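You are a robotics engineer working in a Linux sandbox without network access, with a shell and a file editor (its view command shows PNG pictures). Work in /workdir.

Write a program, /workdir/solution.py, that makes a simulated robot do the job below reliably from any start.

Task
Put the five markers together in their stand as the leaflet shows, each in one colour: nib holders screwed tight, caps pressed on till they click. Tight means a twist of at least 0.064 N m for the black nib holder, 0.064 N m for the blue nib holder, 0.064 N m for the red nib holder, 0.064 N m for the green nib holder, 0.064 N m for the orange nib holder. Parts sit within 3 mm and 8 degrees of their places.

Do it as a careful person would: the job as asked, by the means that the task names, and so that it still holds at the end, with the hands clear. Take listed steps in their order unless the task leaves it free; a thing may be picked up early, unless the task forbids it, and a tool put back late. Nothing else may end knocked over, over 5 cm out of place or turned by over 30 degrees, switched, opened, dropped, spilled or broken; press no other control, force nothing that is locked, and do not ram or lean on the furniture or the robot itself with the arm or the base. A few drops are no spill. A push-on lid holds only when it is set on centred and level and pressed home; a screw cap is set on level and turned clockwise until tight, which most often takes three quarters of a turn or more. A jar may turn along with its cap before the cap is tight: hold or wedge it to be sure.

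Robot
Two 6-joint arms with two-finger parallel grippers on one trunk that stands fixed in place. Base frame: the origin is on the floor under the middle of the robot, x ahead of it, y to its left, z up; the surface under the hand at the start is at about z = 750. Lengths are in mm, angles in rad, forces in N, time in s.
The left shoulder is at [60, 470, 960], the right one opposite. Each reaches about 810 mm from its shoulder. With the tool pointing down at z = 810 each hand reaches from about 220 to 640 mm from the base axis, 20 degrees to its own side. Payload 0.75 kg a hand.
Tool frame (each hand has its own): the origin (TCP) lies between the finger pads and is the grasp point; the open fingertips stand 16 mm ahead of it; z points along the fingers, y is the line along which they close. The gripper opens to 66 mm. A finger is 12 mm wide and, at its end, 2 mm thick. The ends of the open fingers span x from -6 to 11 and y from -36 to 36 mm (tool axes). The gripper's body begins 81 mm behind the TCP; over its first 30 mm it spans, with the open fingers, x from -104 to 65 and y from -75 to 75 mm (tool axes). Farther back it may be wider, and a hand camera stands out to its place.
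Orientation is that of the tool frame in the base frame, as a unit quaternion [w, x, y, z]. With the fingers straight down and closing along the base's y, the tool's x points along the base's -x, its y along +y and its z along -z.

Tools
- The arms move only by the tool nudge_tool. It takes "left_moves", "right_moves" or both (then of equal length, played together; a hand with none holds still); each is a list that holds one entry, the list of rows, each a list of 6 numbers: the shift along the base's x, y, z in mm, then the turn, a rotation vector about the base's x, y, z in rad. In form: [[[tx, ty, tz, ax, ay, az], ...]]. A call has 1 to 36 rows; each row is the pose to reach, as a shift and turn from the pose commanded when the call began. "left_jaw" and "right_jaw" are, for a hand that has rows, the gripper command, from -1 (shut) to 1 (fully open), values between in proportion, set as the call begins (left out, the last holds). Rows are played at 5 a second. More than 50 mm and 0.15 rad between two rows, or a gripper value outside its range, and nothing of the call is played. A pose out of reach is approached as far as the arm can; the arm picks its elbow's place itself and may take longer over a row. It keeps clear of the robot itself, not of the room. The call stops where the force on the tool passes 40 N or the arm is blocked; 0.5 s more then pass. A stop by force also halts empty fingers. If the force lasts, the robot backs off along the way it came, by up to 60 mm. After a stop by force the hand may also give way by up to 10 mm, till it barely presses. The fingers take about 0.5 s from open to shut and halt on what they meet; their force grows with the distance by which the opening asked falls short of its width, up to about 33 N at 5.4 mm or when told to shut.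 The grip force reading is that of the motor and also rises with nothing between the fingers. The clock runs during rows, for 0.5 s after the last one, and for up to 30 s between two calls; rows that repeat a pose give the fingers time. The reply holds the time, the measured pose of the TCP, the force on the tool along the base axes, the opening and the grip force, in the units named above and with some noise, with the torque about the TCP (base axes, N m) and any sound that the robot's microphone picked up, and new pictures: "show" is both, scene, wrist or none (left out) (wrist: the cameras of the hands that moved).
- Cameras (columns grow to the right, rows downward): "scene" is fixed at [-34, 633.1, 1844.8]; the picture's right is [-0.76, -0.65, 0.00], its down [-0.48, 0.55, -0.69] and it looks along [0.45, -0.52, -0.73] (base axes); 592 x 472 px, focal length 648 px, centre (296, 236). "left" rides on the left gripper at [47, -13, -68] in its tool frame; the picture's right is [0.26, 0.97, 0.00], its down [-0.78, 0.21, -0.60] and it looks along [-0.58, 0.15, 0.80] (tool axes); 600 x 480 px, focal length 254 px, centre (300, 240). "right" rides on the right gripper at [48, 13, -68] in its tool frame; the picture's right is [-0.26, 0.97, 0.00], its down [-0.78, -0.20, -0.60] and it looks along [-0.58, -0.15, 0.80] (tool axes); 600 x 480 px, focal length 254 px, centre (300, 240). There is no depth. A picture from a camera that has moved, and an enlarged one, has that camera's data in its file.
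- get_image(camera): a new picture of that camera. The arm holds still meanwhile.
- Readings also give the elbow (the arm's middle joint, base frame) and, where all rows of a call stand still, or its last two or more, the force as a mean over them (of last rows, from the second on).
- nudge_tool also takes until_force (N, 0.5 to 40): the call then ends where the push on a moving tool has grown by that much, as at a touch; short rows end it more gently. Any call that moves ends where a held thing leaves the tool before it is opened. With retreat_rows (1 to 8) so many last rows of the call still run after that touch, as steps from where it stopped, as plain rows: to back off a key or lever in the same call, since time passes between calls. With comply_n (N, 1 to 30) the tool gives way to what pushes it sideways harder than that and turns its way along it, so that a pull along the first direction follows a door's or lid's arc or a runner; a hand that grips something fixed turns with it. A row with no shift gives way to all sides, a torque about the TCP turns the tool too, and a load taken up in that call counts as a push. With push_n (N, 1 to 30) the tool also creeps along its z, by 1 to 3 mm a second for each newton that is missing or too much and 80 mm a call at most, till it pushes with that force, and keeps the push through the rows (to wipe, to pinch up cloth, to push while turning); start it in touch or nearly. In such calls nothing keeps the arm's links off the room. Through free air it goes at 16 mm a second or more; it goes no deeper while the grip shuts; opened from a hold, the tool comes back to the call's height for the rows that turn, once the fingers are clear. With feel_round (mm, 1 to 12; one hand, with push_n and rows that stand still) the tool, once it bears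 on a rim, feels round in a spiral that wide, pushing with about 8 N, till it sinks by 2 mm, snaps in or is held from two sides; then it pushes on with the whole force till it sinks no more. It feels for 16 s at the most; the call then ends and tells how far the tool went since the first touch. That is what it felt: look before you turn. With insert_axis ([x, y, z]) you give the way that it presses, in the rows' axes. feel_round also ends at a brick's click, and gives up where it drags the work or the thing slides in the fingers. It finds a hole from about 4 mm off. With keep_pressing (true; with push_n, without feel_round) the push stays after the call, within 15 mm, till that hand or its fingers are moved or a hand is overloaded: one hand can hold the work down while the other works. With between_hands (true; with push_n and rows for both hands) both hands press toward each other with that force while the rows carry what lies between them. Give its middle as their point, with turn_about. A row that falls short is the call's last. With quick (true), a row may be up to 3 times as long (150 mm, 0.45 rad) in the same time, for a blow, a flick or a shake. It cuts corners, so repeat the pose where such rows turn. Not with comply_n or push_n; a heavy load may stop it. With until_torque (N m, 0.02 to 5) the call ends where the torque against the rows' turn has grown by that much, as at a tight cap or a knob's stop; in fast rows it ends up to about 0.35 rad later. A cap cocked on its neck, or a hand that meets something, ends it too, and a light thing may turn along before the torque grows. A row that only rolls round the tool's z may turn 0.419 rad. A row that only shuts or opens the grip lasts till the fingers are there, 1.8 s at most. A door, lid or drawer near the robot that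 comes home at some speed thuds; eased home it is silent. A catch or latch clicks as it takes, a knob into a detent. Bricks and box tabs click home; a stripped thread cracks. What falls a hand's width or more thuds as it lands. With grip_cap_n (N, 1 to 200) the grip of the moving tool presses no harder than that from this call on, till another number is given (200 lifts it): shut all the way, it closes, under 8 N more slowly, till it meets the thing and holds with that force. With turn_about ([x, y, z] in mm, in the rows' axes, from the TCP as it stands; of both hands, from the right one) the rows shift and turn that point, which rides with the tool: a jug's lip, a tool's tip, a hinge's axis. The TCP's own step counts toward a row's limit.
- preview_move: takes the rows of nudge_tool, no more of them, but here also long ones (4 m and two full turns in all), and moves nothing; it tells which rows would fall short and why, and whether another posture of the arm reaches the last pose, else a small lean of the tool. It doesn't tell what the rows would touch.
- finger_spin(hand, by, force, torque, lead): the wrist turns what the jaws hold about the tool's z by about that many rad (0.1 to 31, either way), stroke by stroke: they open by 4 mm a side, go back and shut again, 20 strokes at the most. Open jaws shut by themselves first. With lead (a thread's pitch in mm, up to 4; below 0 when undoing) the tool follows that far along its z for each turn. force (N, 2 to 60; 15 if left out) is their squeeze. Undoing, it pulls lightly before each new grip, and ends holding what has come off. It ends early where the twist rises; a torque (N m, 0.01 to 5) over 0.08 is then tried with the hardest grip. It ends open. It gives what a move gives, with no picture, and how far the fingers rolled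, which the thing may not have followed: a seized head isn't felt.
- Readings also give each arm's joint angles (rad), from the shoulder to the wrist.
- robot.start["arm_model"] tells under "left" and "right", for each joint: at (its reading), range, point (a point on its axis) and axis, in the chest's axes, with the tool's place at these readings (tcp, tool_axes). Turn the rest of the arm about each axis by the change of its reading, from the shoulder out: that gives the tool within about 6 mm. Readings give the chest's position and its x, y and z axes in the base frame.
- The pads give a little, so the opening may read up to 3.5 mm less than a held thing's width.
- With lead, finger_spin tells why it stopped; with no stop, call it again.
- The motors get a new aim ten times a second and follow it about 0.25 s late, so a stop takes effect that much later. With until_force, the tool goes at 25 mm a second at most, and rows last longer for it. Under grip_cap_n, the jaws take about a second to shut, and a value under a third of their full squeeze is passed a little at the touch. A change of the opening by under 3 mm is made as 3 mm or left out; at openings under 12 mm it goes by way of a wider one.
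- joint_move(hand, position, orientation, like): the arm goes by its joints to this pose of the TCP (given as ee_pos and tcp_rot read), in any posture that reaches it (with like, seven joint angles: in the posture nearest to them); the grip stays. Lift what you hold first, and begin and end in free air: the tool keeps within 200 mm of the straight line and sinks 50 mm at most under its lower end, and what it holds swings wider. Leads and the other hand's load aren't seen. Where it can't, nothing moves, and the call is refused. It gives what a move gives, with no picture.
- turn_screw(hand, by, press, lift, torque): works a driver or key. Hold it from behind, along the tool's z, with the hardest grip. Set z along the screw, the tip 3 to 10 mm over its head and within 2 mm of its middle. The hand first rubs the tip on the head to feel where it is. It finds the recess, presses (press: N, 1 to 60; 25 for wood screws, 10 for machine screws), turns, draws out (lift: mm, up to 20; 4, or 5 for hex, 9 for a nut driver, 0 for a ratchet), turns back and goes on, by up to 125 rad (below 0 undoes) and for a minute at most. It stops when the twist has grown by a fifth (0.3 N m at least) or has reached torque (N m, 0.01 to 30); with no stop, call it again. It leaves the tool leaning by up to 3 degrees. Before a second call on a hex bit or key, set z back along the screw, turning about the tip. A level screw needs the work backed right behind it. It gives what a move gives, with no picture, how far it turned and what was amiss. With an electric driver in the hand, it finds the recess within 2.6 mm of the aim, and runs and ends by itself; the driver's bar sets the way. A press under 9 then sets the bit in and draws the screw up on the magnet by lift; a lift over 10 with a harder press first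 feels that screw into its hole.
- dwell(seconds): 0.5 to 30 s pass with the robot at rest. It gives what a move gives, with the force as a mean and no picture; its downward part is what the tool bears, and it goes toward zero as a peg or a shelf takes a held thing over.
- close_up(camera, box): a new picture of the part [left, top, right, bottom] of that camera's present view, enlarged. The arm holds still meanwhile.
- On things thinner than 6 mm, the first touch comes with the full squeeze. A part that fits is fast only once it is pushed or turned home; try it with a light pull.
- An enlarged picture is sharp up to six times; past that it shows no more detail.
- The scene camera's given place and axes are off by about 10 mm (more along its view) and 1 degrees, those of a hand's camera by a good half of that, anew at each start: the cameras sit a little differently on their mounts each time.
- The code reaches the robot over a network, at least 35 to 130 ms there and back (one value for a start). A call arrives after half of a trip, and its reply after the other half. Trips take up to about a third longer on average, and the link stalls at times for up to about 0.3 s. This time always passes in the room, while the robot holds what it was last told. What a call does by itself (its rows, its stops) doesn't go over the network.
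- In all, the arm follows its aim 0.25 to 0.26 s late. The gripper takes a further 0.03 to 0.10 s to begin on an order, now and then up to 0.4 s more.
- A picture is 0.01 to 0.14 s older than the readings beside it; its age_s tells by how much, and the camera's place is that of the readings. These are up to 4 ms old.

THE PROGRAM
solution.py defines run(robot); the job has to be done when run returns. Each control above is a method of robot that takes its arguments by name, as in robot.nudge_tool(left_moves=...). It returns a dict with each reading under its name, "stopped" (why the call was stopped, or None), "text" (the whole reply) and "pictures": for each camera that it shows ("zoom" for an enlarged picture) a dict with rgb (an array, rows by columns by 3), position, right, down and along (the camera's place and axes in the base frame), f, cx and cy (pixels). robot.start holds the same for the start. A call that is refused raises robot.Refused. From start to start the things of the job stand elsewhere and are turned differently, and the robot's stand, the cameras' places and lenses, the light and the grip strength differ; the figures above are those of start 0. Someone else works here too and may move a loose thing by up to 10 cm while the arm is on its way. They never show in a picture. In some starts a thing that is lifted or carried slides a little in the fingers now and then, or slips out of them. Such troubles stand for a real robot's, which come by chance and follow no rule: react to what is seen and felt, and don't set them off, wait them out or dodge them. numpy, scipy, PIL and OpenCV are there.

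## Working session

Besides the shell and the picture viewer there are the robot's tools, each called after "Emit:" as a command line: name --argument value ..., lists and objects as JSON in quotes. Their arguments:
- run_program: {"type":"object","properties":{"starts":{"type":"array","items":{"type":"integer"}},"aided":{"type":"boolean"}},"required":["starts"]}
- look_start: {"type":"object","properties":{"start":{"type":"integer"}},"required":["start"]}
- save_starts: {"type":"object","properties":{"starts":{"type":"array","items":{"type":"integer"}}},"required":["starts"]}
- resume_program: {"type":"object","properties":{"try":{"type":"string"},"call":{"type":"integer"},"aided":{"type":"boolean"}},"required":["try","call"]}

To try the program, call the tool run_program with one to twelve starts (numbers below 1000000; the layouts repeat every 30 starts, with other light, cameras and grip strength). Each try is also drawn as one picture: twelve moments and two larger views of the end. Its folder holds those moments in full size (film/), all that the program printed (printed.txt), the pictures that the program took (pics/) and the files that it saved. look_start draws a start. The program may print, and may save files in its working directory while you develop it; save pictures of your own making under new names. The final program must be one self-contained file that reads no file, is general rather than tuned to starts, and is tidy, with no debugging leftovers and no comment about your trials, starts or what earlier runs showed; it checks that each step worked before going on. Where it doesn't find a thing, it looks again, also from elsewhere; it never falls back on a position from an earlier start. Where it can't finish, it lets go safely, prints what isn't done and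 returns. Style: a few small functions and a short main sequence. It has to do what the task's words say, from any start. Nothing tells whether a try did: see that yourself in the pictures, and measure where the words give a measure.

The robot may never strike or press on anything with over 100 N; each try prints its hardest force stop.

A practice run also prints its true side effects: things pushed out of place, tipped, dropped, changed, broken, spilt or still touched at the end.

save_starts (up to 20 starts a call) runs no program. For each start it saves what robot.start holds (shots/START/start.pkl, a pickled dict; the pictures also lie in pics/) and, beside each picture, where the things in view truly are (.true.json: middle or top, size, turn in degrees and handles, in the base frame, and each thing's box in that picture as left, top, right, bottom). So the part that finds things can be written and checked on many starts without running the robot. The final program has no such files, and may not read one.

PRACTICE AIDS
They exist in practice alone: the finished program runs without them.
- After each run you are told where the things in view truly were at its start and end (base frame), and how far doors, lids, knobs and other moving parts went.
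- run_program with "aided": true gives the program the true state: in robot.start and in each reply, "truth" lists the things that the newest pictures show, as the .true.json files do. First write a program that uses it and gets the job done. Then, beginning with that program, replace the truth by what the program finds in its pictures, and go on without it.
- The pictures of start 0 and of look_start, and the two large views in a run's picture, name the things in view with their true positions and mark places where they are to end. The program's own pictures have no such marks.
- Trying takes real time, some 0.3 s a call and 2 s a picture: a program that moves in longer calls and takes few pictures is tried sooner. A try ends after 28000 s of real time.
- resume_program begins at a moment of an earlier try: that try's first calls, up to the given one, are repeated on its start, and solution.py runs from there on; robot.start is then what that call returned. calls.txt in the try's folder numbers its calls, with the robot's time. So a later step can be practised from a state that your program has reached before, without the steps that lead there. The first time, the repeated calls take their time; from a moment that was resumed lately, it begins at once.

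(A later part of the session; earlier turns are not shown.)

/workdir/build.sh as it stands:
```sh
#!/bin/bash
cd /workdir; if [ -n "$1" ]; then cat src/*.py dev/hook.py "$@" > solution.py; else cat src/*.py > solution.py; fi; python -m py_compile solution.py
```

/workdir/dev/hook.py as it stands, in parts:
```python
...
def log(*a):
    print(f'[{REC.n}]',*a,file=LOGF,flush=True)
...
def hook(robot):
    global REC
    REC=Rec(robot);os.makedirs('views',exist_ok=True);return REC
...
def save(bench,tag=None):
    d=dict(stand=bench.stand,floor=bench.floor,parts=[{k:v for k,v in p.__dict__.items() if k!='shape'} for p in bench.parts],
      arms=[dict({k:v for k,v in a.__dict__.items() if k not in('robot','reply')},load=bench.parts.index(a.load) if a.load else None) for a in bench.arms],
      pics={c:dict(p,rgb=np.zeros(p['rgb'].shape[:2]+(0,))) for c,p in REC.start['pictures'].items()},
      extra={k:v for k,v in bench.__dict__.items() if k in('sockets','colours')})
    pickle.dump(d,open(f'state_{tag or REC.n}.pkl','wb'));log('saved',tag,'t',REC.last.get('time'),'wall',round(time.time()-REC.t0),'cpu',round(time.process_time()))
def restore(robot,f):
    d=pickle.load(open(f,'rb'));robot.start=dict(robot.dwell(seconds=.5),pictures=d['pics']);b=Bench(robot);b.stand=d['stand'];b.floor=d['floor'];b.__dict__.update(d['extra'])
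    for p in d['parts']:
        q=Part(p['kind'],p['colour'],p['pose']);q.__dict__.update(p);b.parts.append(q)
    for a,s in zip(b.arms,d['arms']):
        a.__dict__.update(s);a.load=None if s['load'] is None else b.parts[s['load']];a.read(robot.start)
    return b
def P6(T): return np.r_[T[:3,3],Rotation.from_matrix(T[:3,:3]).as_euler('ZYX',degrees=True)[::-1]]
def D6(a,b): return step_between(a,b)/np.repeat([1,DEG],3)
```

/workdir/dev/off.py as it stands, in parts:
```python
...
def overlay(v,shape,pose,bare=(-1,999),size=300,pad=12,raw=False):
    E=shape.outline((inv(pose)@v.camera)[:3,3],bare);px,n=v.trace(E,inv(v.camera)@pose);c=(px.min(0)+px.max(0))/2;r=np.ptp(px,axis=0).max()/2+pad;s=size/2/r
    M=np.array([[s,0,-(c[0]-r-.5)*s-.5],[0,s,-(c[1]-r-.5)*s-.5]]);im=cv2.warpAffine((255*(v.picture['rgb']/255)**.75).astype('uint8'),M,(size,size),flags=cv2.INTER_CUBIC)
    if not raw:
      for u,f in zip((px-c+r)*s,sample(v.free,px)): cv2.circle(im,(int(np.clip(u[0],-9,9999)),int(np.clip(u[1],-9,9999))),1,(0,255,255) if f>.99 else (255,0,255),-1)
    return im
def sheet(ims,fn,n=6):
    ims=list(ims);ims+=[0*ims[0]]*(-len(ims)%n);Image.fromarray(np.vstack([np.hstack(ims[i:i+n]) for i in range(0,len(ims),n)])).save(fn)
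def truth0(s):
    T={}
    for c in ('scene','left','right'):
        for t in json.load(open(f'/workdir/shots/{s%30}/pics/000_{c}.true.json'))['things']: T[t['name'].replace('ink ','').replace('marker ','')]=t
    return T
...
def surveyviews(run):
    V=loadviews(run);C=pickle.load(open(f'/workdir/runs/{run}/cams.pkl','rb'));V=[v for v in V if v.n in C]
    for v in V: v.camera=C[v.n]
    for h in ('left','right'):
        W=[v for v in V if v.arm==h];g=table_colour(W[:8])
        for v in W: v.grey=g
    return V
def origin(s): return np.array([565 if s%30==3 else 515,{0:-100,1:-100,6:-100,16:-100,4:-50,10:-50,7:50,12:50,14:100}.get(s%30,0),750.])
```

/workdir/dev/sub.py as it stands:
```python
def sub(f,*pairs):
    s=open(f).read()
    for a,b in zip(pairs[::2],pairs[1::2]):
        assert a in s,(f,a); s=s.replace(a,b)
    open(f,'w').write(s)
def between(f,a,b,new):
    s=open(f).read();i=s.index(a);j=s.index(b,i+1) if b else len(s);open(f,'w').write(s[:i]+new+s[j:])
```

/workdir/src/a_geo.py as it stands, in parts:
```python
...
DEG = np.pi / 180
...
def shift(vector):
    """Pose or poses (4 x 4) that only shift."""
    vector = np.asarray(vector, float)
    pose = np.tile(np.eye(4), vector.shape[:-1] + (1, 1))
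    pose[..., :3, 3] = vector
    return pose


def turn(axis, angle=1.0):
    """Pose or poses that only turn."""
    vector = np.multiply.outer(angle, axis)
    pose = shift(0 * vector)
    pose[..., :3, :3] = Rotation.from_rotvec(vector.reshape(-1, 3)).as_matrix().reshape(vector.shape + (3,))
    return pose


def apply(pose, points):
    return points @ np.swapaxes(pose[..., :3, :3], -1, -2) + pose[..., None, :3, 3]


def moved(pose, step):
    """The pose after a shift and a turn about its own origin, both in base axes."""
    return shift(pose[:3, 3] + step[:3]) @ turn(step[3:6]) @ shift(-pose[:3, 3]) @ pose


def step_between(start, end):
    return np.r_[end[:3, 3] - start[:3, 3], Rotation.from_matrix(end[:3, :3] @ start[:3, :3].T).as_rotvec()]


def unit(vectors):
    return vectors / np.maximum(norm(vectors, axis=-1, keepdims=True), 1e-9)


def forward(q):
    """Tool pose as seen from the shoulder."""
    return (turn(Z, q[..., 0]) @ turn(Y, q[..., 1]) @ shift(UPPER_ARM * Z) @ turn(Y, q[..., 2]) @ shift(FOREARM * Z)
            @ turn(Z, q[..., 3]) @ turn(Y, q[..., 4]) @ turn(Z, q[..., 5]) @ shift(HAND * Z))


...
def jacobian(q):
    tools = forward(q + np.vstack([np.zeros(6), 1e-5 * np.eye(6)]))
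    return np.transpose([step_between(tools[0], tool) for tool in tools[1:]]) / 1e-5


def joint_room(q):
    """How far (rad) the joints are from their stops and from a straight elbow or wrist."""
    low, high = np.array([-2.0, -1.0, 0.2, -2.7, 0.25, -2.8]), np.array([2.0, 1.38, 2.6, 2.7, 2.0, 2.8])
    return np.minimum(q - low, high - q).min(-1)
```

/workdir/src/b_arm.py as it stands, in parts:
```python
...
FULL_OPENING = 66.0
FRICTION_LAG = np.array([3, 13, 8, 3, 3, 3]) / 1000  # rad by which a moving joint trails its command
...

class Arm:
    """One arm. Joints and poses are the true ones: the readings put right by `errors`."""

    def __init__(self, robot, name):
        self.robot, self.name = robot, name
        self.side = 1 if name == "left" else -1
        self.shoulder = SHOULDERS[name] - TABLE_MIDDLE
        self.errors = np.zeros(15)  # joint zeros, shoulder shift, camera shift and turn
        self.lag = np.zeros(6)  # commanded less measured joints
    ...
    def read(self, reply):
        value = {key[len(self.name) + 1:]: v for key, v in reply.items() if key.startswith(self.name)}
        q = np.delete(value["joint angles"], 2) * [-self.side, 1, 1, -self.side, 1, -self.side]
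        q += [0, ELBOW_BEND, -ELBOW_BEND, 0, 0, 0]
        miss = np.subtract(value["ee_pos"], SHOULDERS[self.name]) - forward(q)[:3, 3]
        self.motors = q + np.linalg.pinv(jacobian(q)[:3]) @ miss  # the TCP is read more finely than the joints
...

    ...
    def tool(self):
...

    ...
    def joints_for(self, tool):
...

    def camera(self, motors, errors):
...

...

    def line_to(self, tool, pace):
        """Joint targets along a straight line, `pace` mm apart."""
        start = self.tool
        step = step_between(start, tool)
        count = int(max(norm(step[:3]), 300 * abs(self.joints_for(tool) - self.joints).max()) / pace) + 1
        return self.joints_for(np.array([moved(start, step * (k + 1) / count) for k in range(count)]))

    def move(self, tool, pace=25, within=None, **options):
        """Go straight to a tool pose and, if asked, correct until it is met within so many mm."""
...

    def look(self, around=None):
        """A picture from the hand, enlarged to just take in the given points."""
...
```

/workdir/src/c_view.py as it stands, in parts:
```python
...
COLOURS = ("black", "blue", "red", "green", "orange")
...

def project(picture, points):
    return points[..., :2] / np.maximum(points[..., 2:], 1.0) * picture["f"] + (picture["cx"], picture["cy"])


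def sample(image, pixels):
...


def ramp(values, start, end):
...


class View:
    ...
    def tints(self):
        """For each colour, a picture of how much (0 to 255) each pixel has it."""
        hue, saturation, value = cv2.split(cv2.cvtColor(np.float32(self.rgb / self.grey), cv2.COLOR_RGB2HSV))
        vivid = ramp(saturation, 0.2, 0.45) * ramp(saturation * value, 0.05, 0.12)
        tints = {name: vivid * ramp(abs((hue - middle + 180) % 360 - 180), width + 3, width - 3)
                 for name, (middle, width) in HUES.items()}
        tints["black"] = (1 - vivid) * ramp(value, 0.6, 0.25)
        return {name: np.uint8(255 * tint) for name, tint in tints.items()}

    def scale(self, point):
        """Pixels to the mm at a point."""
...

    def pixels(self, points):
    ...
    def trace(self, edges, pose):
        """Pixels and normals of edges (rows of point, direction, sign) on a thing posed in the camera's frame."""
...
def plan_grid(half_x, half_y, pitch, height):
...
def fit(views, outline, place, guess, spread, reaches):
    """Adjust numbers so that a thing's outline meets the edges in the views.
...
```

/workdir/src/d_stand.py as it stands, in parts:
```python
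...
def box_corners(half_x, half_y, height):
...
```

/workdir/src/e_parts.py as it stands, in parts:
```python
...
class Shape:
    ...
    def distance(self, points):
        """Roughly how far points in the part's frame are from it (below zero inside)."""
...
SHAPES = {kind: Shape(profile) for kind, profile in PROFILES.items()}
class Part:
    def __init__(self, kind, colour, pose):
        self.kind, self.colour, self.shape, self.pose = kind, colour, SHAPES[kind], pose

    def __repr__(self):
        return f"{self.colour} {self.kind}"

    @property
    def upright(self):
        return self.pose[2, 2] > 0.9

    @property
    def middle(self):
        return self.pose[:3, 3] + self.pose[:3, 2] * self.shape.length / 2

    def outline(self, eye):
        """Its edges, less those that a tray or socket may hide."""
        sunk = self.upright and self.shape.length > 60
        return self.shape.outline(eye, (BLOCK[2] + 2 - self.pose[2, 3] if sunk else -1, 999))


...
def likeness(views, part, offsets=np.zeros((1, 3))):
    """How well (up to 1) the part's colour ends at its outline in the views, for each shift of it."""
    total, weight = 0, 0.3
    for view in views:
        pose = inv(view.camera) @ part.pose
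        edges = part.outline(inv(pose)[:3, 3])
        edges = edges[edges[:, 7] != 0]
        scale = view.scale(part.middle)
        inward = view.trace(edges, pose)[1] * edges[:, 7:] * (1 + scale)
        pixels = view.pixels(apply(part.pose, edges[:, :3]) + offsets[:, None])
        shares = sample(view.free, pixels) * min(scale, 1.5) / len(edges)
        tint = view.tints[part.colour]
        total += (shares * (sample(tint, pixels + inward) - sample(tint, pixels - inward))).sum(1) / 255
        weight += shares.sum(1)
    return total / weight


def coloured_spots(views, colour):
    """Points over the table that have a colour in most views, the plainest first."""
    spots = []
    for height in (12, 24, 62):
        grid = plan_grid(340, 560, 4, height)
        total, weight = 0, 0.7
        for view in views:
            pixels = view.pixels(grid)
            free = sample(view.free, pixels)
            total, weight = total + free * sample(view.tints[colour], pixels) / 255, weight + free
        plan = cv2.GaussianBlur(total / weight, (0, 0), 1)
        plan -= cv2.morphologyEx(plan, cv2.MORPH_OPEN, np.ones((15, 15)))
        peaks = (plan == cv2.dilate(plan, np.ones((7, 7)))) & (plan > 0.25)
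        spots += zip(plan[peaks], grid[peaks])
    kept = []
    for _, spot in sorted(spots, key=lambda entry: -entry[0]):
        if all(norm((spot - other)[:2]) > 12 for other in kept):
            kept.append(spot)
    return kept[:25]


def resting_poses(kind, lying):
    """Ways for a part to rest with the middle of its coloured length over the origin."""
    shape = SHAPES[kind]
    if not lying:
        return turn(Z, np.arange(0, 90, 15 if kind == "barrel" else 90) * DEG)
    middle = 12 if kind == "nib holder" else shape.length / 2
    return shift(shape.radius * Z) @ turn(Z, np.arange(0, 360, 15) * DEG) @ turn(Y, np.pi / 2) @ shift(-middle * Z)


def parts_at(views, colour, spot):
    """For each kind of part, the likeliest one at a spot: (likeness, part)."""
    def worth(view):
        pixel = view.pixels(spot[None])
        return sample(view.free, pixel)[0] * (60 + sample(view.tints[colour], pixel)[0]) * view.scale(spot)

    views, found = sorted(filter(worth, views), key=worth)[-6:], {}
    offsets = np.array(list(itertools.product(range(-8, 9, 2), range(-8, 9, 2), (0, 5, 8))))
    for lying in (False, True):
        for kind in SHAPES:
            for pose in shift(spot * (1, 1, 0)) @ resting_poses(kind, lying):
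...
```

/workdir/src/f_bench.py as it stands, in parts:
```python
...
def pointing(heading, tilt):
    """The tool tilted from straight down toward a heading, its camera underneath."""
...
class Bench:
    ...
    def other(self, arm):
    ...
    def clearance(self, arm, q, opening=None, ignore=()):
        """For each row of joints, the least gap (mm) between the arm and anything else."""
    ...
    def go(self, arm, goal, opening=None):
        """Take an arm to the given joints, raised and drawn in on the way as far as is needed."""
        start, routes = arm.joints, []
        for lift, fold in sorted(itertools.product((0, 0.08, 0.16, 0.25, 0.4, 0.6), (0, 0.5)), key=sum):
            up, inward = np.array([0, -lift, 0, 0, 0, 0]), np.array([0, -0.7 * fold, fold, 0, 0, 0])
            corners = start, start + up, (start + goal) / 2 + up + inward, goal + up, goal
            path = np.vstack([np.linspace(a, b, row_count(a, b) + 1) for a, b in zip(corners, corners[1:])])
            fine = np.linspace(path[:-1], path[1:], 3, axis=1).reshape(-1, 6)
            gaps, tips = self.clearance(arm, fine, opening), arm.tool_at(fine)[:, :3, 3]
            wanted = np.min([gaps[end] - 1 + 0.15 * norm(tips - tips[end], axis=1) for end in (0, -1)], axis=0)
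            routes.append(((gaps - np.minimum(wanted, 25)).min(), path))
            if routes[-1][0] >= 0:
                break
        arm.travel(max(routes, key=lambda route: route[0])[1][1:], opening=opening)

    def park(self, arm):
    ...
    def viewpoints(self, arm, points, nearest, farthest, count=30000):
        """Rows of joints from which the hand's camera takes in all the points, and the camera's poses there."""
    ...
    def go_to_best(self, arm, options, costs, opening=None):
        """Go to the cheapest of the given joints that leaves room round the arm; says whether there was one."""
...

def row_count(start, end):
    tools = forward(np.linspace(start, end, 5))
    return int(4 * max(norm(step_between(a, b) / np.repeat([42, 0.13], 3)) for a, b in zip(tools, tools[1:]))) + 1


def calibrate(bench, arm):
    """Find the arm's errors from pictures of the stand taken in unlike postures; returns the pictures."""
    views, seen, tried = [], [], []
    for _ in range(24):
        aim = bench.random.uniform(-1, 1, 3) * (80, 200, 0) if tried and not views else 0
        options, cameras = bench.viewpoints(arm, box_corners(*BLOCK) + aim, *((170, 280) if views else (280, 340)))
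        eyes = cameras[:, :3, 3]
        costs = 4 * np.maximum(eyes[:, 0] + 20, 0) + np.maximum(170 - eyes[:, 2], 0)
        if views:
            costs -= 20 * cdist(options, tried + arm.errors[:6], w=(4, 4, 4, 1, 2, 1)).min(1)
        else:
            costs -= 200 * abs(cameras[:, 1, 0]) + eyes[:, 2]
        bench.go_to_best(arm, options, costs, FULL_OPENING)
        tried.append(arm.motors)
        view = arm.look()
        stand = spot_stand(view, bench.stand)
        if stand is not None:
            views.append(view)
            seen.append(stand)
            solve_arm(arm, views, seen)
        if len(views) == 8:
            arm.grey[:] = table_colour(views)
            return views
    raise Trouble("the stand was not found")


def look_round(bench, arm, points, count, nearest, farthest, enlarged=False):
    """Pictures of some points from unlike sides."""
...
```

```bash
cd /workdir && sed -i 's/\* edges\[:, 7:\] \* (1 + scale)/* edges[:, 7:] * -(1 + scale)/' src/e_parts.py && (python tmp/c7.py 15 0 3 > tmp/o1 & python tmp/c7.py 11 13 16 > tmp/o2; wait; cat tmp/o1 tmp/o2)
```

```text
15 black 25 0.7 18.9: cap 0.71/0.22 e1; barr 0.63/0.30 e1; cart 0.56/0.22 e1; nib -L 0.43/0.31 e1; cart-L 0.29/0.24 e500; cart-L 0.29/0.26 e752; 
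15 blue 13 0.2 6.4: cap 0.86/0.23 e1; nib  0.80/0.63 e2; barr 0.58/0.28 e1; cart 0.51/0.22 e1; nib  0.34/0.14 e109; barr 0.28/0.24 e19; 
15 red 15 0.2 6.6: nib  0.75/0.48 e2; cap-L 0.70/0.31 e2; barr 0.59/0.30 e1; cart 0.56/0.22 e1; nib  0.29/0.16 e314; cart 0.27/0.24 e255; 
15 green 11 0.2 5.3: nib  0.63/0.43 [-108 -434   27]; cap 0.58/0.20 [-108 -340   27]; barr 0.42/0.22 e1; cart 0.36/0.26 e25; cart 0.35/0.18 e2; cap-L 0.35/0.33 [-114 -416   10]; 
15 orange 10 0.2 4.9: barr 0.80/0.31 e0; cap 0.75/0.23 [ 208 -284   19]; nib  0.71/0.50 [  44 -262   35]; cart 0.63/0.23 e1; cap 0.63/0.31 [ 212 -286   19]; cart 0.45/0.26 e21; 
0 black 25 0.9 17.1: cap 0.56/0.25 e3; barr 0.51/0.40 e1; nib -L 0.47/0.33 e1; barr 0.46/0.31 e1; barr-L 0.30/0.25 e395; cart-L 0.27/0.23 e440; 
0 blue 11 0.2 5.2: cap 0.73/0.21 [  38 -418   19]; barr 0.65/0.29 e1; cart 0.46/0.22 e1; nib  0.44/0.39 e2; nib  0.33/0.12 e162; cap-L 0.30/0.28 [ 228 -238   15]; 
0 red 16 0.2 8.9: cap 0.72/0.22 e2; nib  0.69/0.50 e2; barr 0.62/0.28 e1; cart 0.56/0.25 e1; cap-L 0.34/0.27 e349; nib  0.32/0.10 e212; 
0 green 10 0.2 6.9: barr 0.46/0.25 e1; cap 0.42/0.19 [-108 -340   27]; nib  0.41/0.23 e1; cart 0.32/0.18 e1; cap-L 0.27/0.23 [-114 -366   10]; nib  0.21/0.16 e2; 
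0 orange 11 0.2 5.2: cap 0.84/0.29 [-88 -82  19]; barr 0.74/0.30 e0; nib  0.73/0.55 [ -12 -366   35]; cart 0.60/0.24 e1; cart 0.34/0.25 e371; nib  0.30/0.15 [ 198 -164   35]; 
3 black 25 0.9 10.7: nib -L 0.46/0.30 e1; barr 0.46/0.29 e1; cap 0.44/0.18 e1; cart 0.39/0.16 e2; cap-L 0.32/0.18 e338; nib -L 0.29/0.25 e12; 
3 blue 10 0.2 4.4: cap 0.80/0.32 e2; nib  0.61/0.47 e2; barr 0.59/0.28 e2; cart 0.30/0.14 e2; nib -L 0.27/0.23 e24; cart 0.25/0.23 e257; 
3 red 15 0.2 7.5: cap 0.70/0.26 e0; nib  0.66/0.47 e1; cart 0.54/0.18 e2; barr 0.48/0.26 e2; cart 0.22/0.17 e237; barr 0.20/0.20 e424; 
3 green 11 0.2 4.9: barr 0.48/0.24 e2; nib  0.45/0.39 [ 204 -420   32]; cap 0.43/0.17 [-110 -340   27]; nib  0.37/0.33 [ 200 -416   35]; cart 0.33/0.18 e2; barr 0.17/0.13 e419; 
3 orange 15 0.2 7.7: cap 0.90/0.32 [-110 -106   19]; nib  0.69/0.53 [ 108 -110   27]; barr 0.64/0.33 e4; barr 0.54/0.28 e4; cart 0.49/0.22 e2; cart 0.33/0.19 e361; 
11 black 25 0.7 15.0: cap 0.56/0.25 e1; barr 0.35/0.25 e4; cart-L 0.29/0.24 e732; cart-L 0.28/0.24 e761; cart-L 0.28/0.24 e723; cart-L 0.27/0.24 e775; 
11 blue 14 0.2 8.3: cap 0.74/0.21 e0; barr 0.65/0.26 e1; nib -L 0.61/0.38 e2; cart 0.46/0.22 e17; cart 0.45/0.18 e1; barr 0.25/0.22 e14; 
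11 red 19 0.2 9.4: cap 0.76/0.23 e0; barr 0.74/0.28 e1; cart 0.55/0.21 e1; nib -L 0.43/0.43 e5; nib -L 0.43/0.40 e5; nib  0.28/0.16 e72; 
11 green 15 0.2 9.8: barr 0.55/0.26 e1; nib  0.51/0.36 [  92 -108   27]; cap 0.49/0.19 [ -98 -332   27]; cart 0.42/0.22 e1; cart-L 0.20/0.13 e149; barr 0.20/0.16 e410; 
11 orange 19 0.2 11.1: cap 0.80/0.26 [ 194 -352   19]; nib  0.76/0.49 [ -84 -408   27]; cart 0.69/0.24 e1; barr 0.65/0.39 e2; cart 0.51/0.22 e21; cart-L 0.41/0.26 e77; 
13 black 25 0.7 17.1: cap 0.67/0.23 e1; barr 0.37/0.30 e5; cap 0.27/0.21 e853; barr 0.27/0.25 e1049; cart-L 0.27/0.23 e708; cart-L 0.26/0.22 e716; 
13 blue 11 0.2 6.3: cap 0.81/0.32 e0; nib  0.71/0.48 e1; cart 0.52/0.24 e1; barr 0.47/0.26 e3; nib  0.30/0.25 e13; nib  0.27/0.12 e437; 
13 red 12 0.2 5.6: cap 0.86/0.28 e2; nib  0.80/0.53 e0; barr 0.53/0.32 e4; cart 0.41/0.16 e6; nib -L 0.41/0.40 e328; barr 0.27/0.23 e9; 
13 green 10 0.2 6.2: cap 0.61/0.21 [-108 -340   27]; nib  0.60/0.43 [ 214 -284   27]; cap-L 0.38/0.33 [-118 -380   10]; barr 0.37/0.24 e4; cart 0.31/0.17 e1; cap-L 0.29/0.27 [ 206 -280   18]; Traceback (most recent call last):
  File "/workdir/tmp/c7.py", line 6, in <module>
    R=[(sorted(parts_at(V,c,p),key=lambda x:-x[0]),p) for p in S]
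               ~~~~~~~~^^^^^^^
  File "/workdir/src/e_parts.py", line 140, in parts_at
    scores = likeness(views, Part(kind, colour, pose), offsets)
  File "/workdir/src/e_parts.py", line 92, in likeness
    shares = sample(view.free, pixels) * min(scale, 1.5) / len(edges)
             ~~~~~~^^^^^^^^^^^^^^^^^^^
  File "/workdir/src/c_view.py", line 12, in sample
    flat = np.float32(np.clip(pixels, -9, 9999) - 0.5).reshape(-1, pixels.shape[-2], 2)
ValueError: cannot reshape array of size 0 into shape (0,2)
```

```bash
cd /workdir && cat >> dev/off.py <<'E'
def truepart(s,name):
    t=truth0(s)[name];c,k=name.split(' ',1);P=shift(np.array(t['centre'])-origin(s))@turn(Z,t['yaw']*DEG)
    if t['tilt']>20: P=P@turn(X,-t['tilt']*DEG)
    return Part(k,c,P@shift(-Z*SHAPES[k].length/2))
E
cat > tmp/c8.py <<'E'
exec(open('/workdir/dev/off.py').read())
ims=[]
for s,names in ((11,('black nib holder','black barrel','black cartridge')),(13,('black nib holder','black barrel','green cartridge')),(0,('green nib holder',))):
    V=surveyviews(f'008_start{s}')
    for n in names:
        P=truepart(s,n);W=sorted([v for v in V if sample(v.free,v.pixels(P.middle[None]))[0]],key=lambda v:-v.scale(P.middle))[:5]
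        for v in W:
            ims.append(overlay(v,P.shape,P.pose,size=150,raw=True));o=v.picture['rgb'];v.picture['rgb']=np.dstack([v.tints[P.colour]]*3);ims.append(overlay(v,P.shape,P.pose,size=150));v.picture['rgb']=o
        ims+=[0*ims[0]]*(-len(ims)%10)
sheet(ims,'tmp/m.png',10)
E
python tmp/c8.py
```

```text
(no output)
```

View /workdir/tmp/m.png

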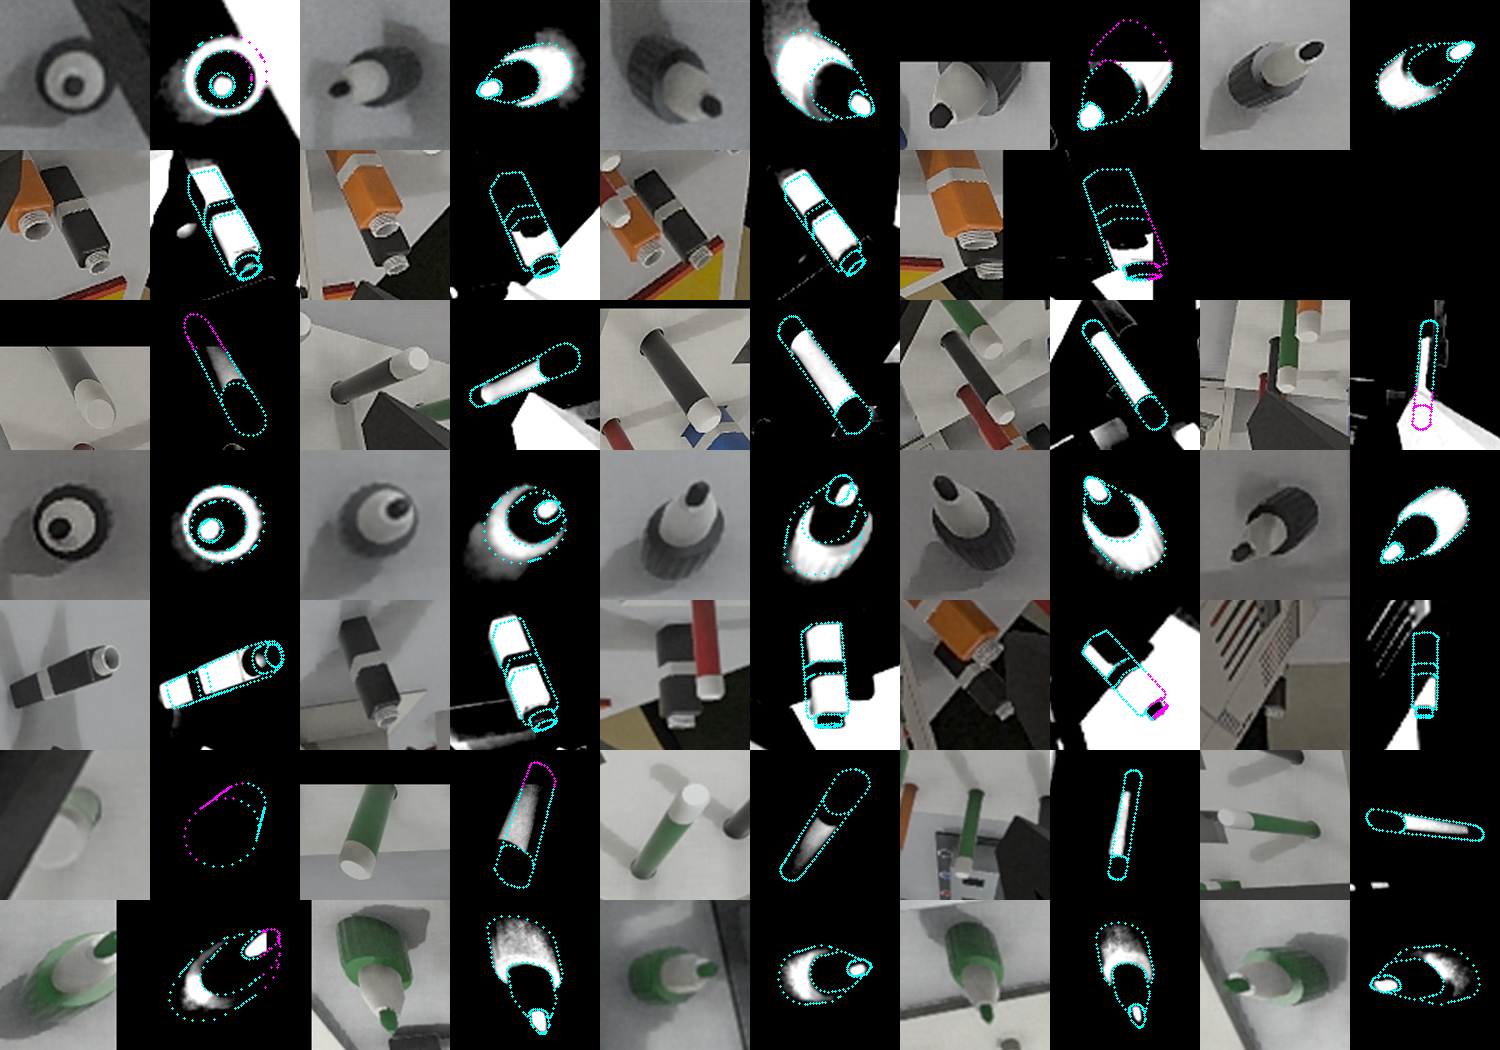

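```bash
cd /workdir && python - <<'E'
exec(open('dev/sub.py').read())
between('src/c_view.py','HUES =','\n\n\ndef project','''# Middle and half width of each hue (degrees), and the saturation at which it begins to count.
HUES = {"blue": (218, 25, 0.17), "red": (356, 13, 0.13), "green": (125, 40, 0.09), "orange": (22, 11, 0.22)}''')
between('src/c_view.py','        vivid =','        return {name','''        tints = {name: ramp(abs((hue - middle + 180) % 360 - 180), width + 3, width - 3)
                 * ramp(saturation, pale, pale + 0.18) * ramp(saturation * value, 0.04, 0.1)
                 for name, (middle, width, pale) in HUES.items()}
        tints["black"] = ramp(saturation * value, 0.15, 0.08) * ramp(value, 0.8, 0.35)
''')
between('src/e_parts.py','def coloured_spots',None,'''def coloured_spots(views, colour):
    """Points over the table that have a colour in most views, the plainest first."""
    spots = []
    for height in (6, 16, 28, 62):
        grid = plan_grid(340, 560, 4, height)
        total, weight = 0, 1.5
        for view in views:
            pixels = view.pixels(grid)
            free = sample(view.free, pixels)
            total, weight = total + free * sample(view.tints[colour], pixels) / 255, weight + free
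        plan = cv2.GaussianBlur(total / weight, (0, 0), 1.2)
        plan -= cv2.morphologyEx(plan, cv2.MORPH_OPEN, np.ones((15, 15)))
        peaks = (plan == cv2.dilate(plan, np.ones((7, 7)))) & (plan > 0.15)
        spots += zip(plan[peaks], grid[peaks])
    return [spot for _, spot in sorted(spots, key=lambda entry: -entry[0])[:100]]


def resting_poses(kind, lying):
    """Ways for a part to rest with the middle of its coloured length over the origin."""
    shape = SHAPES[kind]
    if not lying:
        return turn(Z, np.arange(0, 90, 15 if kind == "barrel" else 90) * DEG)
    middle = 12 if kind == "nib holder" else shape.length / 2
    return shift(shape.radius * Z) @ turn(Z, np.arange(0, 360, 15) * DEG) @ turn(Y, np.pi / 2) @ shift(-middle * Z)


def best_views(views, colour, spot):
    def worth(view):
        pixel = view.pixels(spot[None])
        return sample(view.free, pixel)[0] * (100 + sample(view.tints[colour], pixel)[0]) * min(view.scale(spot), 2)

    return sorted(filter(worth, views), key=worth)[-6:]


def fit_part(views, part, spread, reach=2.0):
    """Move a part, by about `spread` at most, onto its edges in the views; returns the share of them that it meets."""
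    start, to_foot = part.pose @ shift(part.shape.length / 2 * Z), shift(-part.shape.length / 2 * Z)
    to_cameras = inv(np.array([view.camera for view in views]))

    def place(step):
        return to_cameras @ moved(start, step) @ to_foot

    scale = np.mean([view.scale(part.middle) for view in views])
    reaches = np.int32(2 + scale * reach * np.array([1, 0.8, 0.6, 0.4, 0.2, 0.1]))
    step, miss = fit(views, part.outline, place, np.zeros(6), np.array(spread), reaches)
    part.pose = moved(start, step) @ to_foot
    expected = sum(sample(view.free, view.trace(part.outline(inv(pose)[:3, 3]), pose)[0]).sum()
                   for view, pose in zip(views, place(step)))
    return (abs(miss) < 0.5 + 0.3 * scale).sum() / max(expected, 30)


def part_at(views, kind, colour, spot, lying):
    """The likeliest pose of a part near a spot: (score, part)."""
    offsets = np.array(list(itertools.product(range(-9, 10, 3), range(-9, 10, 3), (0, 7))))
    views, poses = best_views(views, colour, spot), shift(spot * (1, 1, 0)) @ resting_poses(kind, lying)
    scores = np.array([likeness(views, Part(kind, colour, pose), offsets) for pose in poses])
    pose, offset = np.unravel_index(scores.argmax(), scores.shape)
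    part = Part(kind, colour, shift(offsets[offset]) @ poses[pose])
    if scores.max() < 0.2:
        return 0, part
    share = fit_part(views, part, part.play)
    return np.sqrt(share * max(likeness(views, part)[0], 0)), part


def find_parts(views, colour, kinds, known):
    """The parts of one colour, one of each kind at most, that the views show apart from the known ones."""
    def taken(point, gap):
        return any(part.shape.distance(apply(inv(part.pose), point[None])) < gap for part in known + found)

    spots, found, candidates = coloured_spots(views, colour), [], []
    for lying, enough in ((False, 0.7), (True, 0.4)):
        left = [spot for spot in spots if not taken(spot, 6) and (spot[2] < 20 or not lying)][:20 if lying else 100]
        missing = [kind for kind in kinds if kind not in [part.kind for part in found]]
        candidates += [part_at(views, kind, colour, spot, lying) for kind in missing for spot in left]
        for score, part in sorted(candidates, key=lambda entry: -entry[0]):
            if score > enough and part.kind in missing and not taken(part.middle, 3):
                missing.remove(part.kind)
                part.score = score
                found.append(part)
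    find_parts.rest = [(s, p) for s, p in sorted(candidates, key=lambda entry: -entry[0]) if not taken(p.middle, 3)]
    return found


''')
sub('src/e_parts.py','''    def outline(self, eye):
        """Its''','''    @property
    def play(self):
        """How far its shift and turn may be from what was thought while it rests."""
        return (3, 3, 2, *((0.01, 0.01) if self.upright else (0.1, 0.1)), 0.2)

    def outline(self, eye):
        """Its''','''        edges = edges[edges[:, 7] != 0]
''','','sample(view.free, pixels) * min(scale, 1.5) / len(edges)','sample(view.free, pixels) * min(scale, 1.5) * abs(edges[:, 7]) / (abs(edges[:, 7]).sum() + 1)',
'total, weight = 0, 0.3','total, weight = np.zeros(len(offsets)), 0.3',
'''        sunk = self.upright and self.shape.length > 60
''','''        sunk = self.upright and self.shape.length > 60 and self.pose[2, 3] > 2.5
''')
E
cat > tmp/c7.py <<'E'
exec(open('/workdir/dev/off.py').read())
for s in map(int,sys.argv[1:]):
    V=surveyviews(f'008_start{s}');T=truth0(s);K=[]
    for c in COLOURS[::-1]:
        t=time.time();F=find_parts(V,c,list(SHAPES),K);K=K+F
        print(s,c,f'{time.time()-t:.0f}s',end=': ')
        for P in F:
            tr=T.get(repr(P));print(f"{P.kind[:3]}{'' if P.upright else '-L'} {P.score:.2f}",f"e{norm(P.middle+origin(s)-tr['centre']):.0f}" if tr else '',end='; ')
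        print('|',*[f'{p.kind[:3]} {sc:.2f}' for sc,p in find_parts.rest[:1]])
    pickle.dump([(p.kind,p.colour,p.pose) for p in K],open(f'tmp/parts{s}.pkl','wb'))
E
(python tmp/c7.py 15 0 3 5 > tmp/o1 & python tmp/c7.py 11 13 16 > tmp/o2; wait; cat tmp/o1 tmp/o2)
```

```text
15 orange 16s: cap 0.65 ; nib 0.61 ; bar 0.60 e1; car 0.45 e2; | car 0.34
15 green 15s: cap 0.70 ; nib 0.69 ; bar 0.59 e2; car 0.49 e1; | car 0.35
15 red 14s: cap-L 0.68 e2; nib 0.68 e2; car 0.55 e1; bar 0.50 e2; | car 0.26
15 blue 9s: nib 0.77 e1; cap 0.77 e2; car 0.51 e2; bar 0.49 e1; | nib 0.27
15 black 18s: cap 0.78 e1; car 0.57 e1; bar 0.51 e1; nib-L 0.48 e1; | car 0.27
0 orange 13s: cap 0.80 ; nib 0.69 ; bar 0.59 e2; car 0.52 e1; | car 0.37
0 green 13s: cap 0.71 ; nib 0.60 e0; bar 0.58 e1; car 0.47 e1; | car 0.35
0 red 11s: nib 0.70 e2; cap 0.65 e1; car 0.51 e2; bar 0.44 e1; | nib 0.34
0 blue 14s: cap 0.76 ; bar 0.60 e2; nib 0.55 e2; car 0.51 e1; | nib 0.29
0 black 18s: cap 0.71 e2; nib-L 0.59 e1; bar 0.53 e2; car 0.46 e2; | nib 0.30
3 orange 14s: cap 0.77 ; nib 0.67 ; bar 0.52 e4; | car 0.40
3 green 15s: bar 0.65 e4; nib 0.60 ; cap 0.58 ; car 0.53 e7; | nib 0.35
3 red 17s: cap 0.62 e2; nib 0.59 e2; bar 0.52 e4; car 0.46 e2; | nib 0.26
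3 blue 10s: cap 0.87 e1; nib 0.55 e1; car 0.54 e3; bar 0.54 e3; | nib 0.23
3 black 21s: nib-L 0.57 e1; car 0.54 e2; cap 0.53 e2; bar 0.50 e2; | cap 0.31
5 orange 10s: cap 0.76 ; nib 0.75 ; car 0.62 e1; bar 0.58 e1; | car 0.31
5 green 13s: cap 0.77 ; bar 0.64 e1; nib 0.62 ; car 0.55 e0; | car 0.35
5 red 13s: nib 0.71 e1; cap 0.67 e1; bar 0.61 e1; car 0.57 e1; | car 0.39
5 blue 12s: cap 0.73 e1; bar 0.69 e2; nib 0.65 e1; car 0.51 e2; | nib 0.30
5 black 22s: cap 0.64 e1; nib 0.63 e1; car 0.54 e0; bar 0.53 e1; | nib 0.35
11 orange 17s: cap 0.63 ; nib 0.61 ; bar 0.61 e1; car 0.57 e2; | car 0.33
11 green 15s: nib 0.69 ; cap 0.67 ; bar 0.60 e2; car 0.52 e1; | nib 0.28
11 red 15s: cap 0.67 e1; nib-L 0.58 e1; bar 0.57 e2; car 0.52 e2; | car 0.28
11 blue 13s: cap 0.75 e1; nib-L 0.63 e1; bar 0.55 e2; car 0.46 e1; | car 0.22
11 black 18s: nib 0.69 e1; cap 0.57 e2; car 0.54 e1; | bar 0.39
13 orange 13s: cap 0.75 ; nib 0.67 ; car 0.48 e2; bar 0.47 e1; | car 0.37
13 green 13s: cap 0.70 ; nib 0.70 ; car 0.40 e1; | bar 0.37
13 red 11s: cap 0.77 e1; nib 0.68 e1; bar 0.41 e3; | car 0.39
13 blue 12s: cap 0.87 e1; nib 0.66 e1; car 0.51 e2; | car 0.30
13 black 19s: cap 0.75 e1; nib 0.60 e1; car 0.49 e4; | cap 0.34
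16 orange 11s: cap 0.85 ; nib 0.79 ; car 0.61 e1; bar 0.57 e0; | car 0.34
16 green 13s: cap 0.81 ; nib 0.70 ; car 0.69 e1; bar 0.63 e1; | cap 0.32
16 red 7s: nib 0.78 e2; cap 0.75 e1; bar 0.57 e1; car 0.53 e1; | car 0.26
16 blue 8s: cap 0.84 e1; nib 0.77 e2; bar 0.61 e1; car 0.55 e1; | bar 0.36
16 black 18s: cap 0.77 e1; nib 0.59 e2; bar 0.57 e0; car 0.51 e1; | car 0.36
```

```bash
cd /workdir && python - <<'E'
exec(open('dev/sub.py').read())
between('src/b_arm.py','    def play(self','    def line_to','''    def command(self, aims, opening=None, **options):
        """Send joint commands, one a row."""
        aims = np.array([self.joints + self.lag, *aims])
        path = np.vstack([np.linspace(a, b, row_count(a, b, 48) + 1)[1:] for a, b in zip(aims, aims[1:])])
        start = forward(aims[0] - self.errors[:6])
        rows = [step_between(start, tool).tolist() for tool in forward(path - self.errors[:6])]
        if opening is not None:
            options[self.name + "_jaw"] = 2 * opening / FULL_OPENING - 1
        self.read(self.robot.nudge_tool(**{self.name + "_moves": [rows]}, **options))
        self.lag = aims[-1] - self.joints

    def travel(self, path, **options):
        """Follow joint targets through free air, leading each joint by its friction."""
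        for first in range(0, len(path), 30):
            start, piece = self.joints, path[first:first + 30]
            lag, aims = np.clip(self.lag, -FRICTION_LAG, FRICTION_LAG), []
            for before, q in zip([start, *piece], piece):
                lag = np.clip(lag + (q - before) * FRICTION_LAG / 0.002, -FRICTION_LAG, FRICTION_LAG)
                aims.append(q + lag)
            self.command(aims + aims[-1:], **options)
            self.lag = np.where(abs(self.joints - start) > 0.003, lag, np.clip(self.lag, -FRICTION_LAG, FRICTION_LAG))

    def creep(self, point, steps, **options):
        """Add small shifts of a point (tool frame) to the command: sideways by the wrist, which sticks least."""
        slopes = jacobian(self.joints)
        swing = slopes[:2, 3:5] + np.cross(slopes[3:, 3:5].T, self.tool[:3, :3] @ point).T[:2]
        changes = np.outer(np.array(steps)[:, 2], inv(slopes)[:, 2])
        changes[:, 3:5] += np.array(steps)[:, :2] @ swing @ inv(swing.T @ swing + 900 * np.eye(2))
        self.command(self.joints + self.lag + changes, **options)

    def set_jaws(self, opening, squeeze=200):
        self.command([self.joints + self.lag] * 3, opening, grip_cap_n=squeeze)

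''')
sub('src/f_bench.py','row_count(a, b)','row_count(a, b, 40)')
between('src/f_bench.py','def row_count','def calibrate','')
sub('src/b_arm.py','class Arm:','''def row_count(start, end, pace):
    """Rows needed between two sets of joints at `pace` mm (or a three-hundredth of it in rad) a row."""
    tools = forward(np.linspace(start, end, 5))
    steps = np.array([step_between(a, b) for a, b in zip(tools, tools[1:])])
    return int(4 * max(norm(steps[:, :3], axis=1).max(), 330 * norm(steps[:, 3:], axis=1).max()) / pace) + 1


class Arm:''')
E
cat > src/g_hands.py <<'E'
# ---------------------------------------------------------------- taking and placing

PINCH = np.array([3.0, 0.0, 6.0])  # the point between the finger pads that is put on a part's axis
GRIP_HEIGHT = {"barrel": 64, "cartridge": 78, "nib holder": 15, "cap": 25}


def grasp(height, heading, tilt):
    """Tool poses in a part's frame."""
    return shift(height * Z) @ pointing(heading, tilt) @ shift(-PINCH)


E
cat > dev/x.py <<'E'
def part_of(b,name): return next(p for p in b.parts if repr(p)==name)
def best_tool(b,a,part,pose,tilt,rise,ignore=()):
    H=np.arange(0,360,90 if part.kind=='barrel' else 5)*DEG;T=pose@grasp(GRIP_HEIGHT[part.kind],H,tilt*DEG)
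    q=a.joints_for(T);room=np.minimum(joint_room(q),joint_room(a.joints_for(shift(rise*Z)@T)));c=b.clearance(a,q,2*part.shape.radius+16,(part,*ignore))
    i=np.argmax(np.minimum(room*60,c)-abs(q[:,3]));log('heading',H[i]/DEG,'room',room[i],'clear',c[i]);return T[i]
def xpick(b,a,part,tilt):
    T=best_tool(b,a,part,part.pose,tilt,45);G=inv(part.pose)@T
    b.go(a,a.joints_for(shift(45*Z)@T),2*part.shape.radius+16);p0=part.pose
    v=a.look(apply(part.pose,part.shape.hull*1.3));log('pre',fit_part([v],part,part.play,3),D6(p0,part.pose))
    T=part.pose@G;a.move(shift(12*Z)@T,12);a.move(T,4,1);log('at',D6(T,a.tool))
    a.set_jaws(0);log('grip',a.opening,a.reply[a.name+'_grasp_force'],D6(T,a.tool))
    a.load,a.grip=part,inv(a.tool)@part.pose
    a.move(shift(40*Z)@a.tool,6);part.pose=p0=a.tool@a.grip
    v=a.look(apply(part.pose,part.shape.hull*1.2));log('inhand',fit_part([v],part,(2,2,2,.05,.05,.05),3),D6(p0,part.pose));a.grip=inv(a.tool)@part.pose;log('tool in part',P6(inv(a.grip)),'pinch',apply(inv(a.grip),PINCH[None]))
def xhover(b,a,mouth,tilt,target=None):
    part=a.load;T=best_tool(b,a,part,mouth,tilt,15)
    H=np.arange(0,360,90 if part.kind=='barrel' else 1)*DEG;C=mouth@turn(Z,H);mouth=C[np.argmin([norm(step_between(T,c@inv(a.grip))[3:]) for c in C])]
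    b.go(a,a.joints_for(shift(28*Z)@mouth@inv(a.grip)));a.move(shift(16*Z)@mouth@inv(a.grip),5);part.pose=p0=a.tool@a.grip
    V=xlook(b,a,mouth,True)
    for v in V:
        c=v.camera
        if target is None: s,miss=fit([v],stand_outline,lambda s:[inv(c)@shift(s)@b.stand],np.zeros(3),np.ones(3),(8,5,3,2))
        else: s,miss=fit([v],target.outline,lambda s:[inv(c)@shift(s)@target.pose],np.zeros(3),np.ones(3),(10,8,5,3,2))
        log('align',s,len(miss),np.median(abs(miss)));v.camera=shift(-s)@c
    log('stereo',fit_part(V,part,(2,2,2,.05,.05,.05),2),D6(p0,part.pose));a.grip=inv(a.tool)@part.pose
    return mouth
def xlook(b,a,mouth,go=False,h=70):
    o=b.other(a);pts=apply(mouth,box_corners(22,22,(a.load.shape.length if a.load else h)+40)-25*Z)
    if go:
        Q,C=b.viewpoints(o,pts,190,260);S=unit(C[:,:3,3]-mouth[:3,3]);own=unit((a.camera(a.motors,a.errors)[:3,3]-mouth[:3,3])*(1,1,0))
        b.go_to_best(o,Q,2*abs(S@own)+3*abs(S[:,2]-.55)+.1*abs(Q-o.joints).sum(1),66)
    return [a.look(pts),o.look(pts)]
def xlower(a,mouth,depth,extra=6):
    a.move(shift(10*Z)@mouth@inv(a.grip),3)
    def foot(): return (a.tool@a.grip)[:3,3]-mouth[:3,3]
    for i in range(14):
        f=foot();log('  ',f,D6(mouth,a.tool@a.grip)[3:])
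        if f[2]<1: break
        a.creep(a.grip[:3,3],[np.r_[-.8*f[:2],-1.2]])
    c=foot()[2]
    while c>-depth-extra:
        a.creep(a.grip[:3,3],[(0,0,-1.5),(0,0,-3)]);c-=3;log('   down',round(c,1),foot(),a.force,a.reply.get('sound'))
        if foot()[2]-c>extra: break
    return foot()
def xrelease(a):
    p=a.load;p.pose=a.tool@a.grip;a.command([a.joints]*2);a.set_jaws(2*p.shape.radius+14);a.load=None;a.move(shift(25*Z)@a.tool@shift(-25*Z),8)
E
cat > dev/e6.py <<'E'
def run(robot):
    robot=hook(robot);b=restore(robot,'/workdir/runs/008_start5/state_cal.pkl');L,R=b.arms
    b.parts=[Part(*p) for p in pickle.load(open('/workdir/tmp/parts5.pkl','rb'))];b.floor=0
    for a,n in ((R,'red nib holder'),(R,'red cap'),(L,'black barrel'),(L,'blue cartridge')):
        p=part_of(b,n);k=p.shape.length/90
        log(n,[v.n for v in look_round(b,a,apply(p.pose,p.shape.hull*1.2-4*Z),4,100+40*k,140+40*k,True)])
        if n=='red cap': b.park(R)
    save(b,'dims')
    p=part_of(b,'blue barrel');xpick(b,L,p,35)
    m=xhover(b,L,shift((0,58,35)),35);save(b,'hover')
    xlower(L,m,30);xlook(b,L,m);xrelease(L);xlook(b,L,m);save(b,'barrel')
E
./build.sh dev/x.py dev/e6.py; tail -2 runs/008_start5/calls.txt | cut -c1-200
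```

```text
67 199.8 s get_image
68 206.4 s nudge_tool
```

Emit:
resume_program --try "008_start5" --call 68 --aided true

```text
start 5: the program ran to its end; ended at 352 s after 83 calls; force stops 0; side effects: none; picture: runs/009_start5/film.png
truly, at the start (base frame, mm): black barrel middle [537.0, 406.0, 794.0], turned 40.0 degrees; black ink cartridge middle [562.0, 260.0, 800.0], turned -90.0 degrees; blue barrel middle [614.0, 340.0, 799.0], turned -90.0 degrees; blue ink cartridge middle [406.0, 260.0, 800.0], turned -90.0 degrees; red barrel middle [406.0, 340.0, 799.0], turned -90.0 degrees; red ink cartridge middle [614.0, 260.0, 800.0], turned -90.0 degrees; green barrel middle [458.0, 340.0, 799.0], turned -90.0 degrees; green ink cartridge middle [510.0, 260.0, 800.0], turned -90.0 degrees; orange barrel middle [682.0, 361.0, 794.0], turned 91.0 degrees; orange ink cartridge middle [458.0, 260.0, 800.0], turned -90.0 degrees; black nib holder middle [714.0, -380.0, 777.0], turned 180.0 degrees; black marker cap middle [614.0, -340.0, 777.0], turned -90.0 degrees; blue nib holder middle [630.0, -254.0, 785.0], turned -134.0 degrees; blue marker cap middle [403.0, -227.0, 777.0], turned -8.0 degrees; red nib holder middle [387.0, -155.0, 777.0], turned 36.0 degrees; red marker cap middle [525.0, -416.0, 769.0], turned -126.0 degrees
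truly, at the end (base frame, mm): black barrel middle [537.0, 406.0, 794.0], turned 40.0 degrees; black ink cartridge middle [562.0, 260.0, 800.0], turned -90.0 degrees; blue barrel middle [515.0, 58.0, 804.0], turned -1.0 degrees; blue ink cartridge middle [406.0, 260.0, 800.0], turned -90.0 degrees; red barrel middle [406.0, 340.0, 799.0], turned -90.0 degrees; red ink cartridge middle [614.0, 260.0, 800.0], turned -90.0 degrees; green barrel middle [458.0, 340.0, 799.0], turned -90.0 degrees; green ink cartridge middle [510.0, 260.0, 800.0], turned -90.0 degrees; orange barrel middle [682.0, 361.0, 794.0], turned 91.0 degrees; orange ink cartridge middle [458.0, 260.0, 800.0], turned -90.0 degrees; black nib holder middle [714.0, -380.0, 777.0], turned 180.0 degrees; black marker cap middle [614.0, -340.0, 777.0], turned -90.0 degrees; blue nib holder middle [630.0, -254.0, 785.0], turned -134.0 degrees; blue marker cap middle [403.0, -227.0, 777.0], turned -8.0 degrees; red nib holder middle [387.0, -155.0, 777.0], turned 36.0 degrees; red marker cap middle [525.0, -416.0, 769.0], turned -126.0 degrees
```

```bash
cd /workdir && cat > lg <<'E'
#!/bin/bash
d=$(ls -d /workdir/runs/${1}* | tail -1); sed -E 's/  +/ /g; s/([0-9]\.[0-9]{2})[0-9]+/\1/g; s/\[ /[/g' $d/log.txt
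E
chmod +x lg; ls runs | tail -2; ./lg 009
```

```text
008_start5
009_start5
[9] red nib holder [3, 5, 7, 9]
[18] red cap [11, 14, 16, 18]
[28] black barrel [22, 24, 26, 28]
[37] blue cartridge [30, 32, 35, 37]
[37] saved dims t None wall 98 cpu 4
[37] heading 270.0 room 0.31 clear 25.33
[39] pre 0.69 [-0.45 -2.06 -1.52 -0.32 0.45 -0.82]
[41] at [0.7 0.56 -0.08 0.07 -0.22 0.19]
[42] grip 21.2 32.4 [1.02 0.37 -0.06 -0.04 -0.36 0.17]
[44] inhand 0.82 [1.75 -2.09 -2.38 -2.63 -0.15 0.68]
[44] tool in part [-0.57 0.13 72.98 179.67 32.4 89.34] pinch [[-0.55 -0.55 66.31]]
[44] heading 0.0 room 0.39 clear -2.75
[50] align [-0.3 -0.59 -1.08] 53 0.30
[50] align [0.51 -0.16 0.59] 58 0.40
[50] stereo 0.50 [-0.4 0.49 1.33 0.19 -1.19 1.15]
[50] saved hover t None wall 143 cpu 4
[51] [0.97 -2.15 14.1 ] [-0.77 -0.49 0.26]
[52] [0.95 -2.03 14. ] [-0.75 -0.47 0.27]
[53] [-1.41 0.5 12.18] [-0.32 0.16 0.6 ]
[54] [-1.06 0.9 11.28] [-0.09 0.19 0.35]
[55] [1.98 -0.05 12.69] [-0.37 -0.46 0.44]
[56] [1.68 -0.89 11.91] [-0.5 -0.43 0.34]
[57] [-0.36 1.12 9.18] [-0.2 0.06 0.7 ]
[58] [0.03 -1.16 8.69] [-0.69 -0.01 0.49]
[59] [-0.64 -0.54 6.92] [-0.68 0.12 0.59]
[60] [-1.06 0.61 5.54] [-0.4 0.26 0.64]
[61] [-0.68 1.44 3.73] [-0.17 0.19 0.69]
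[62] [1.24 0.92 2.98] [-0.27 -0.23 0.8 ]
[63] [1.36 -2.71 2.51] [-0.96 -0.3 0.3 ]
[64] [0.04 -1.58 1.55] [-0.82 -0.01 0.46]
[66] down -1.5 [0.03 0.71 -0.07] [2.7 -3.5 3.8] None
[67] down -4.5 [0.41 0.52 -2.15] [3.7 -2.9 5.1] None
[68] down -7.5 [0.25 0.91 -5.13] [2.7 -4. 3.9] None
[69] down -10.5 [0.09 0.99 -8.11] [1.7 -2.8 4.3] None
[70] down -13.5 [0.24 0.86 -12.47] [-1.1 0.3 4. ] None
[71] down -16.5 [0.13 1.02 -14.55] [3.1 -2.8 4.5] None
[72] down -19.5 [0.28 1.15 -17.43] [1.9 -3.9 3.6] None
[73] down -22.5 [0.56 0.76 -19.82] [2.4 -3.9 4.4] None
[74] down -25.5 [0.24 0.83 -23.01] [2.2 -3.6 4.6] None
[75] down -28.5 [0.93 0.72 -24.5 ] [0.3 -2.6 6.4] None
[76] down -31.5 [1.34 0.57 -24.84] [4.1 -6.6 9.5] None
[83] saved barrel t None wall 189 cpu 5
```

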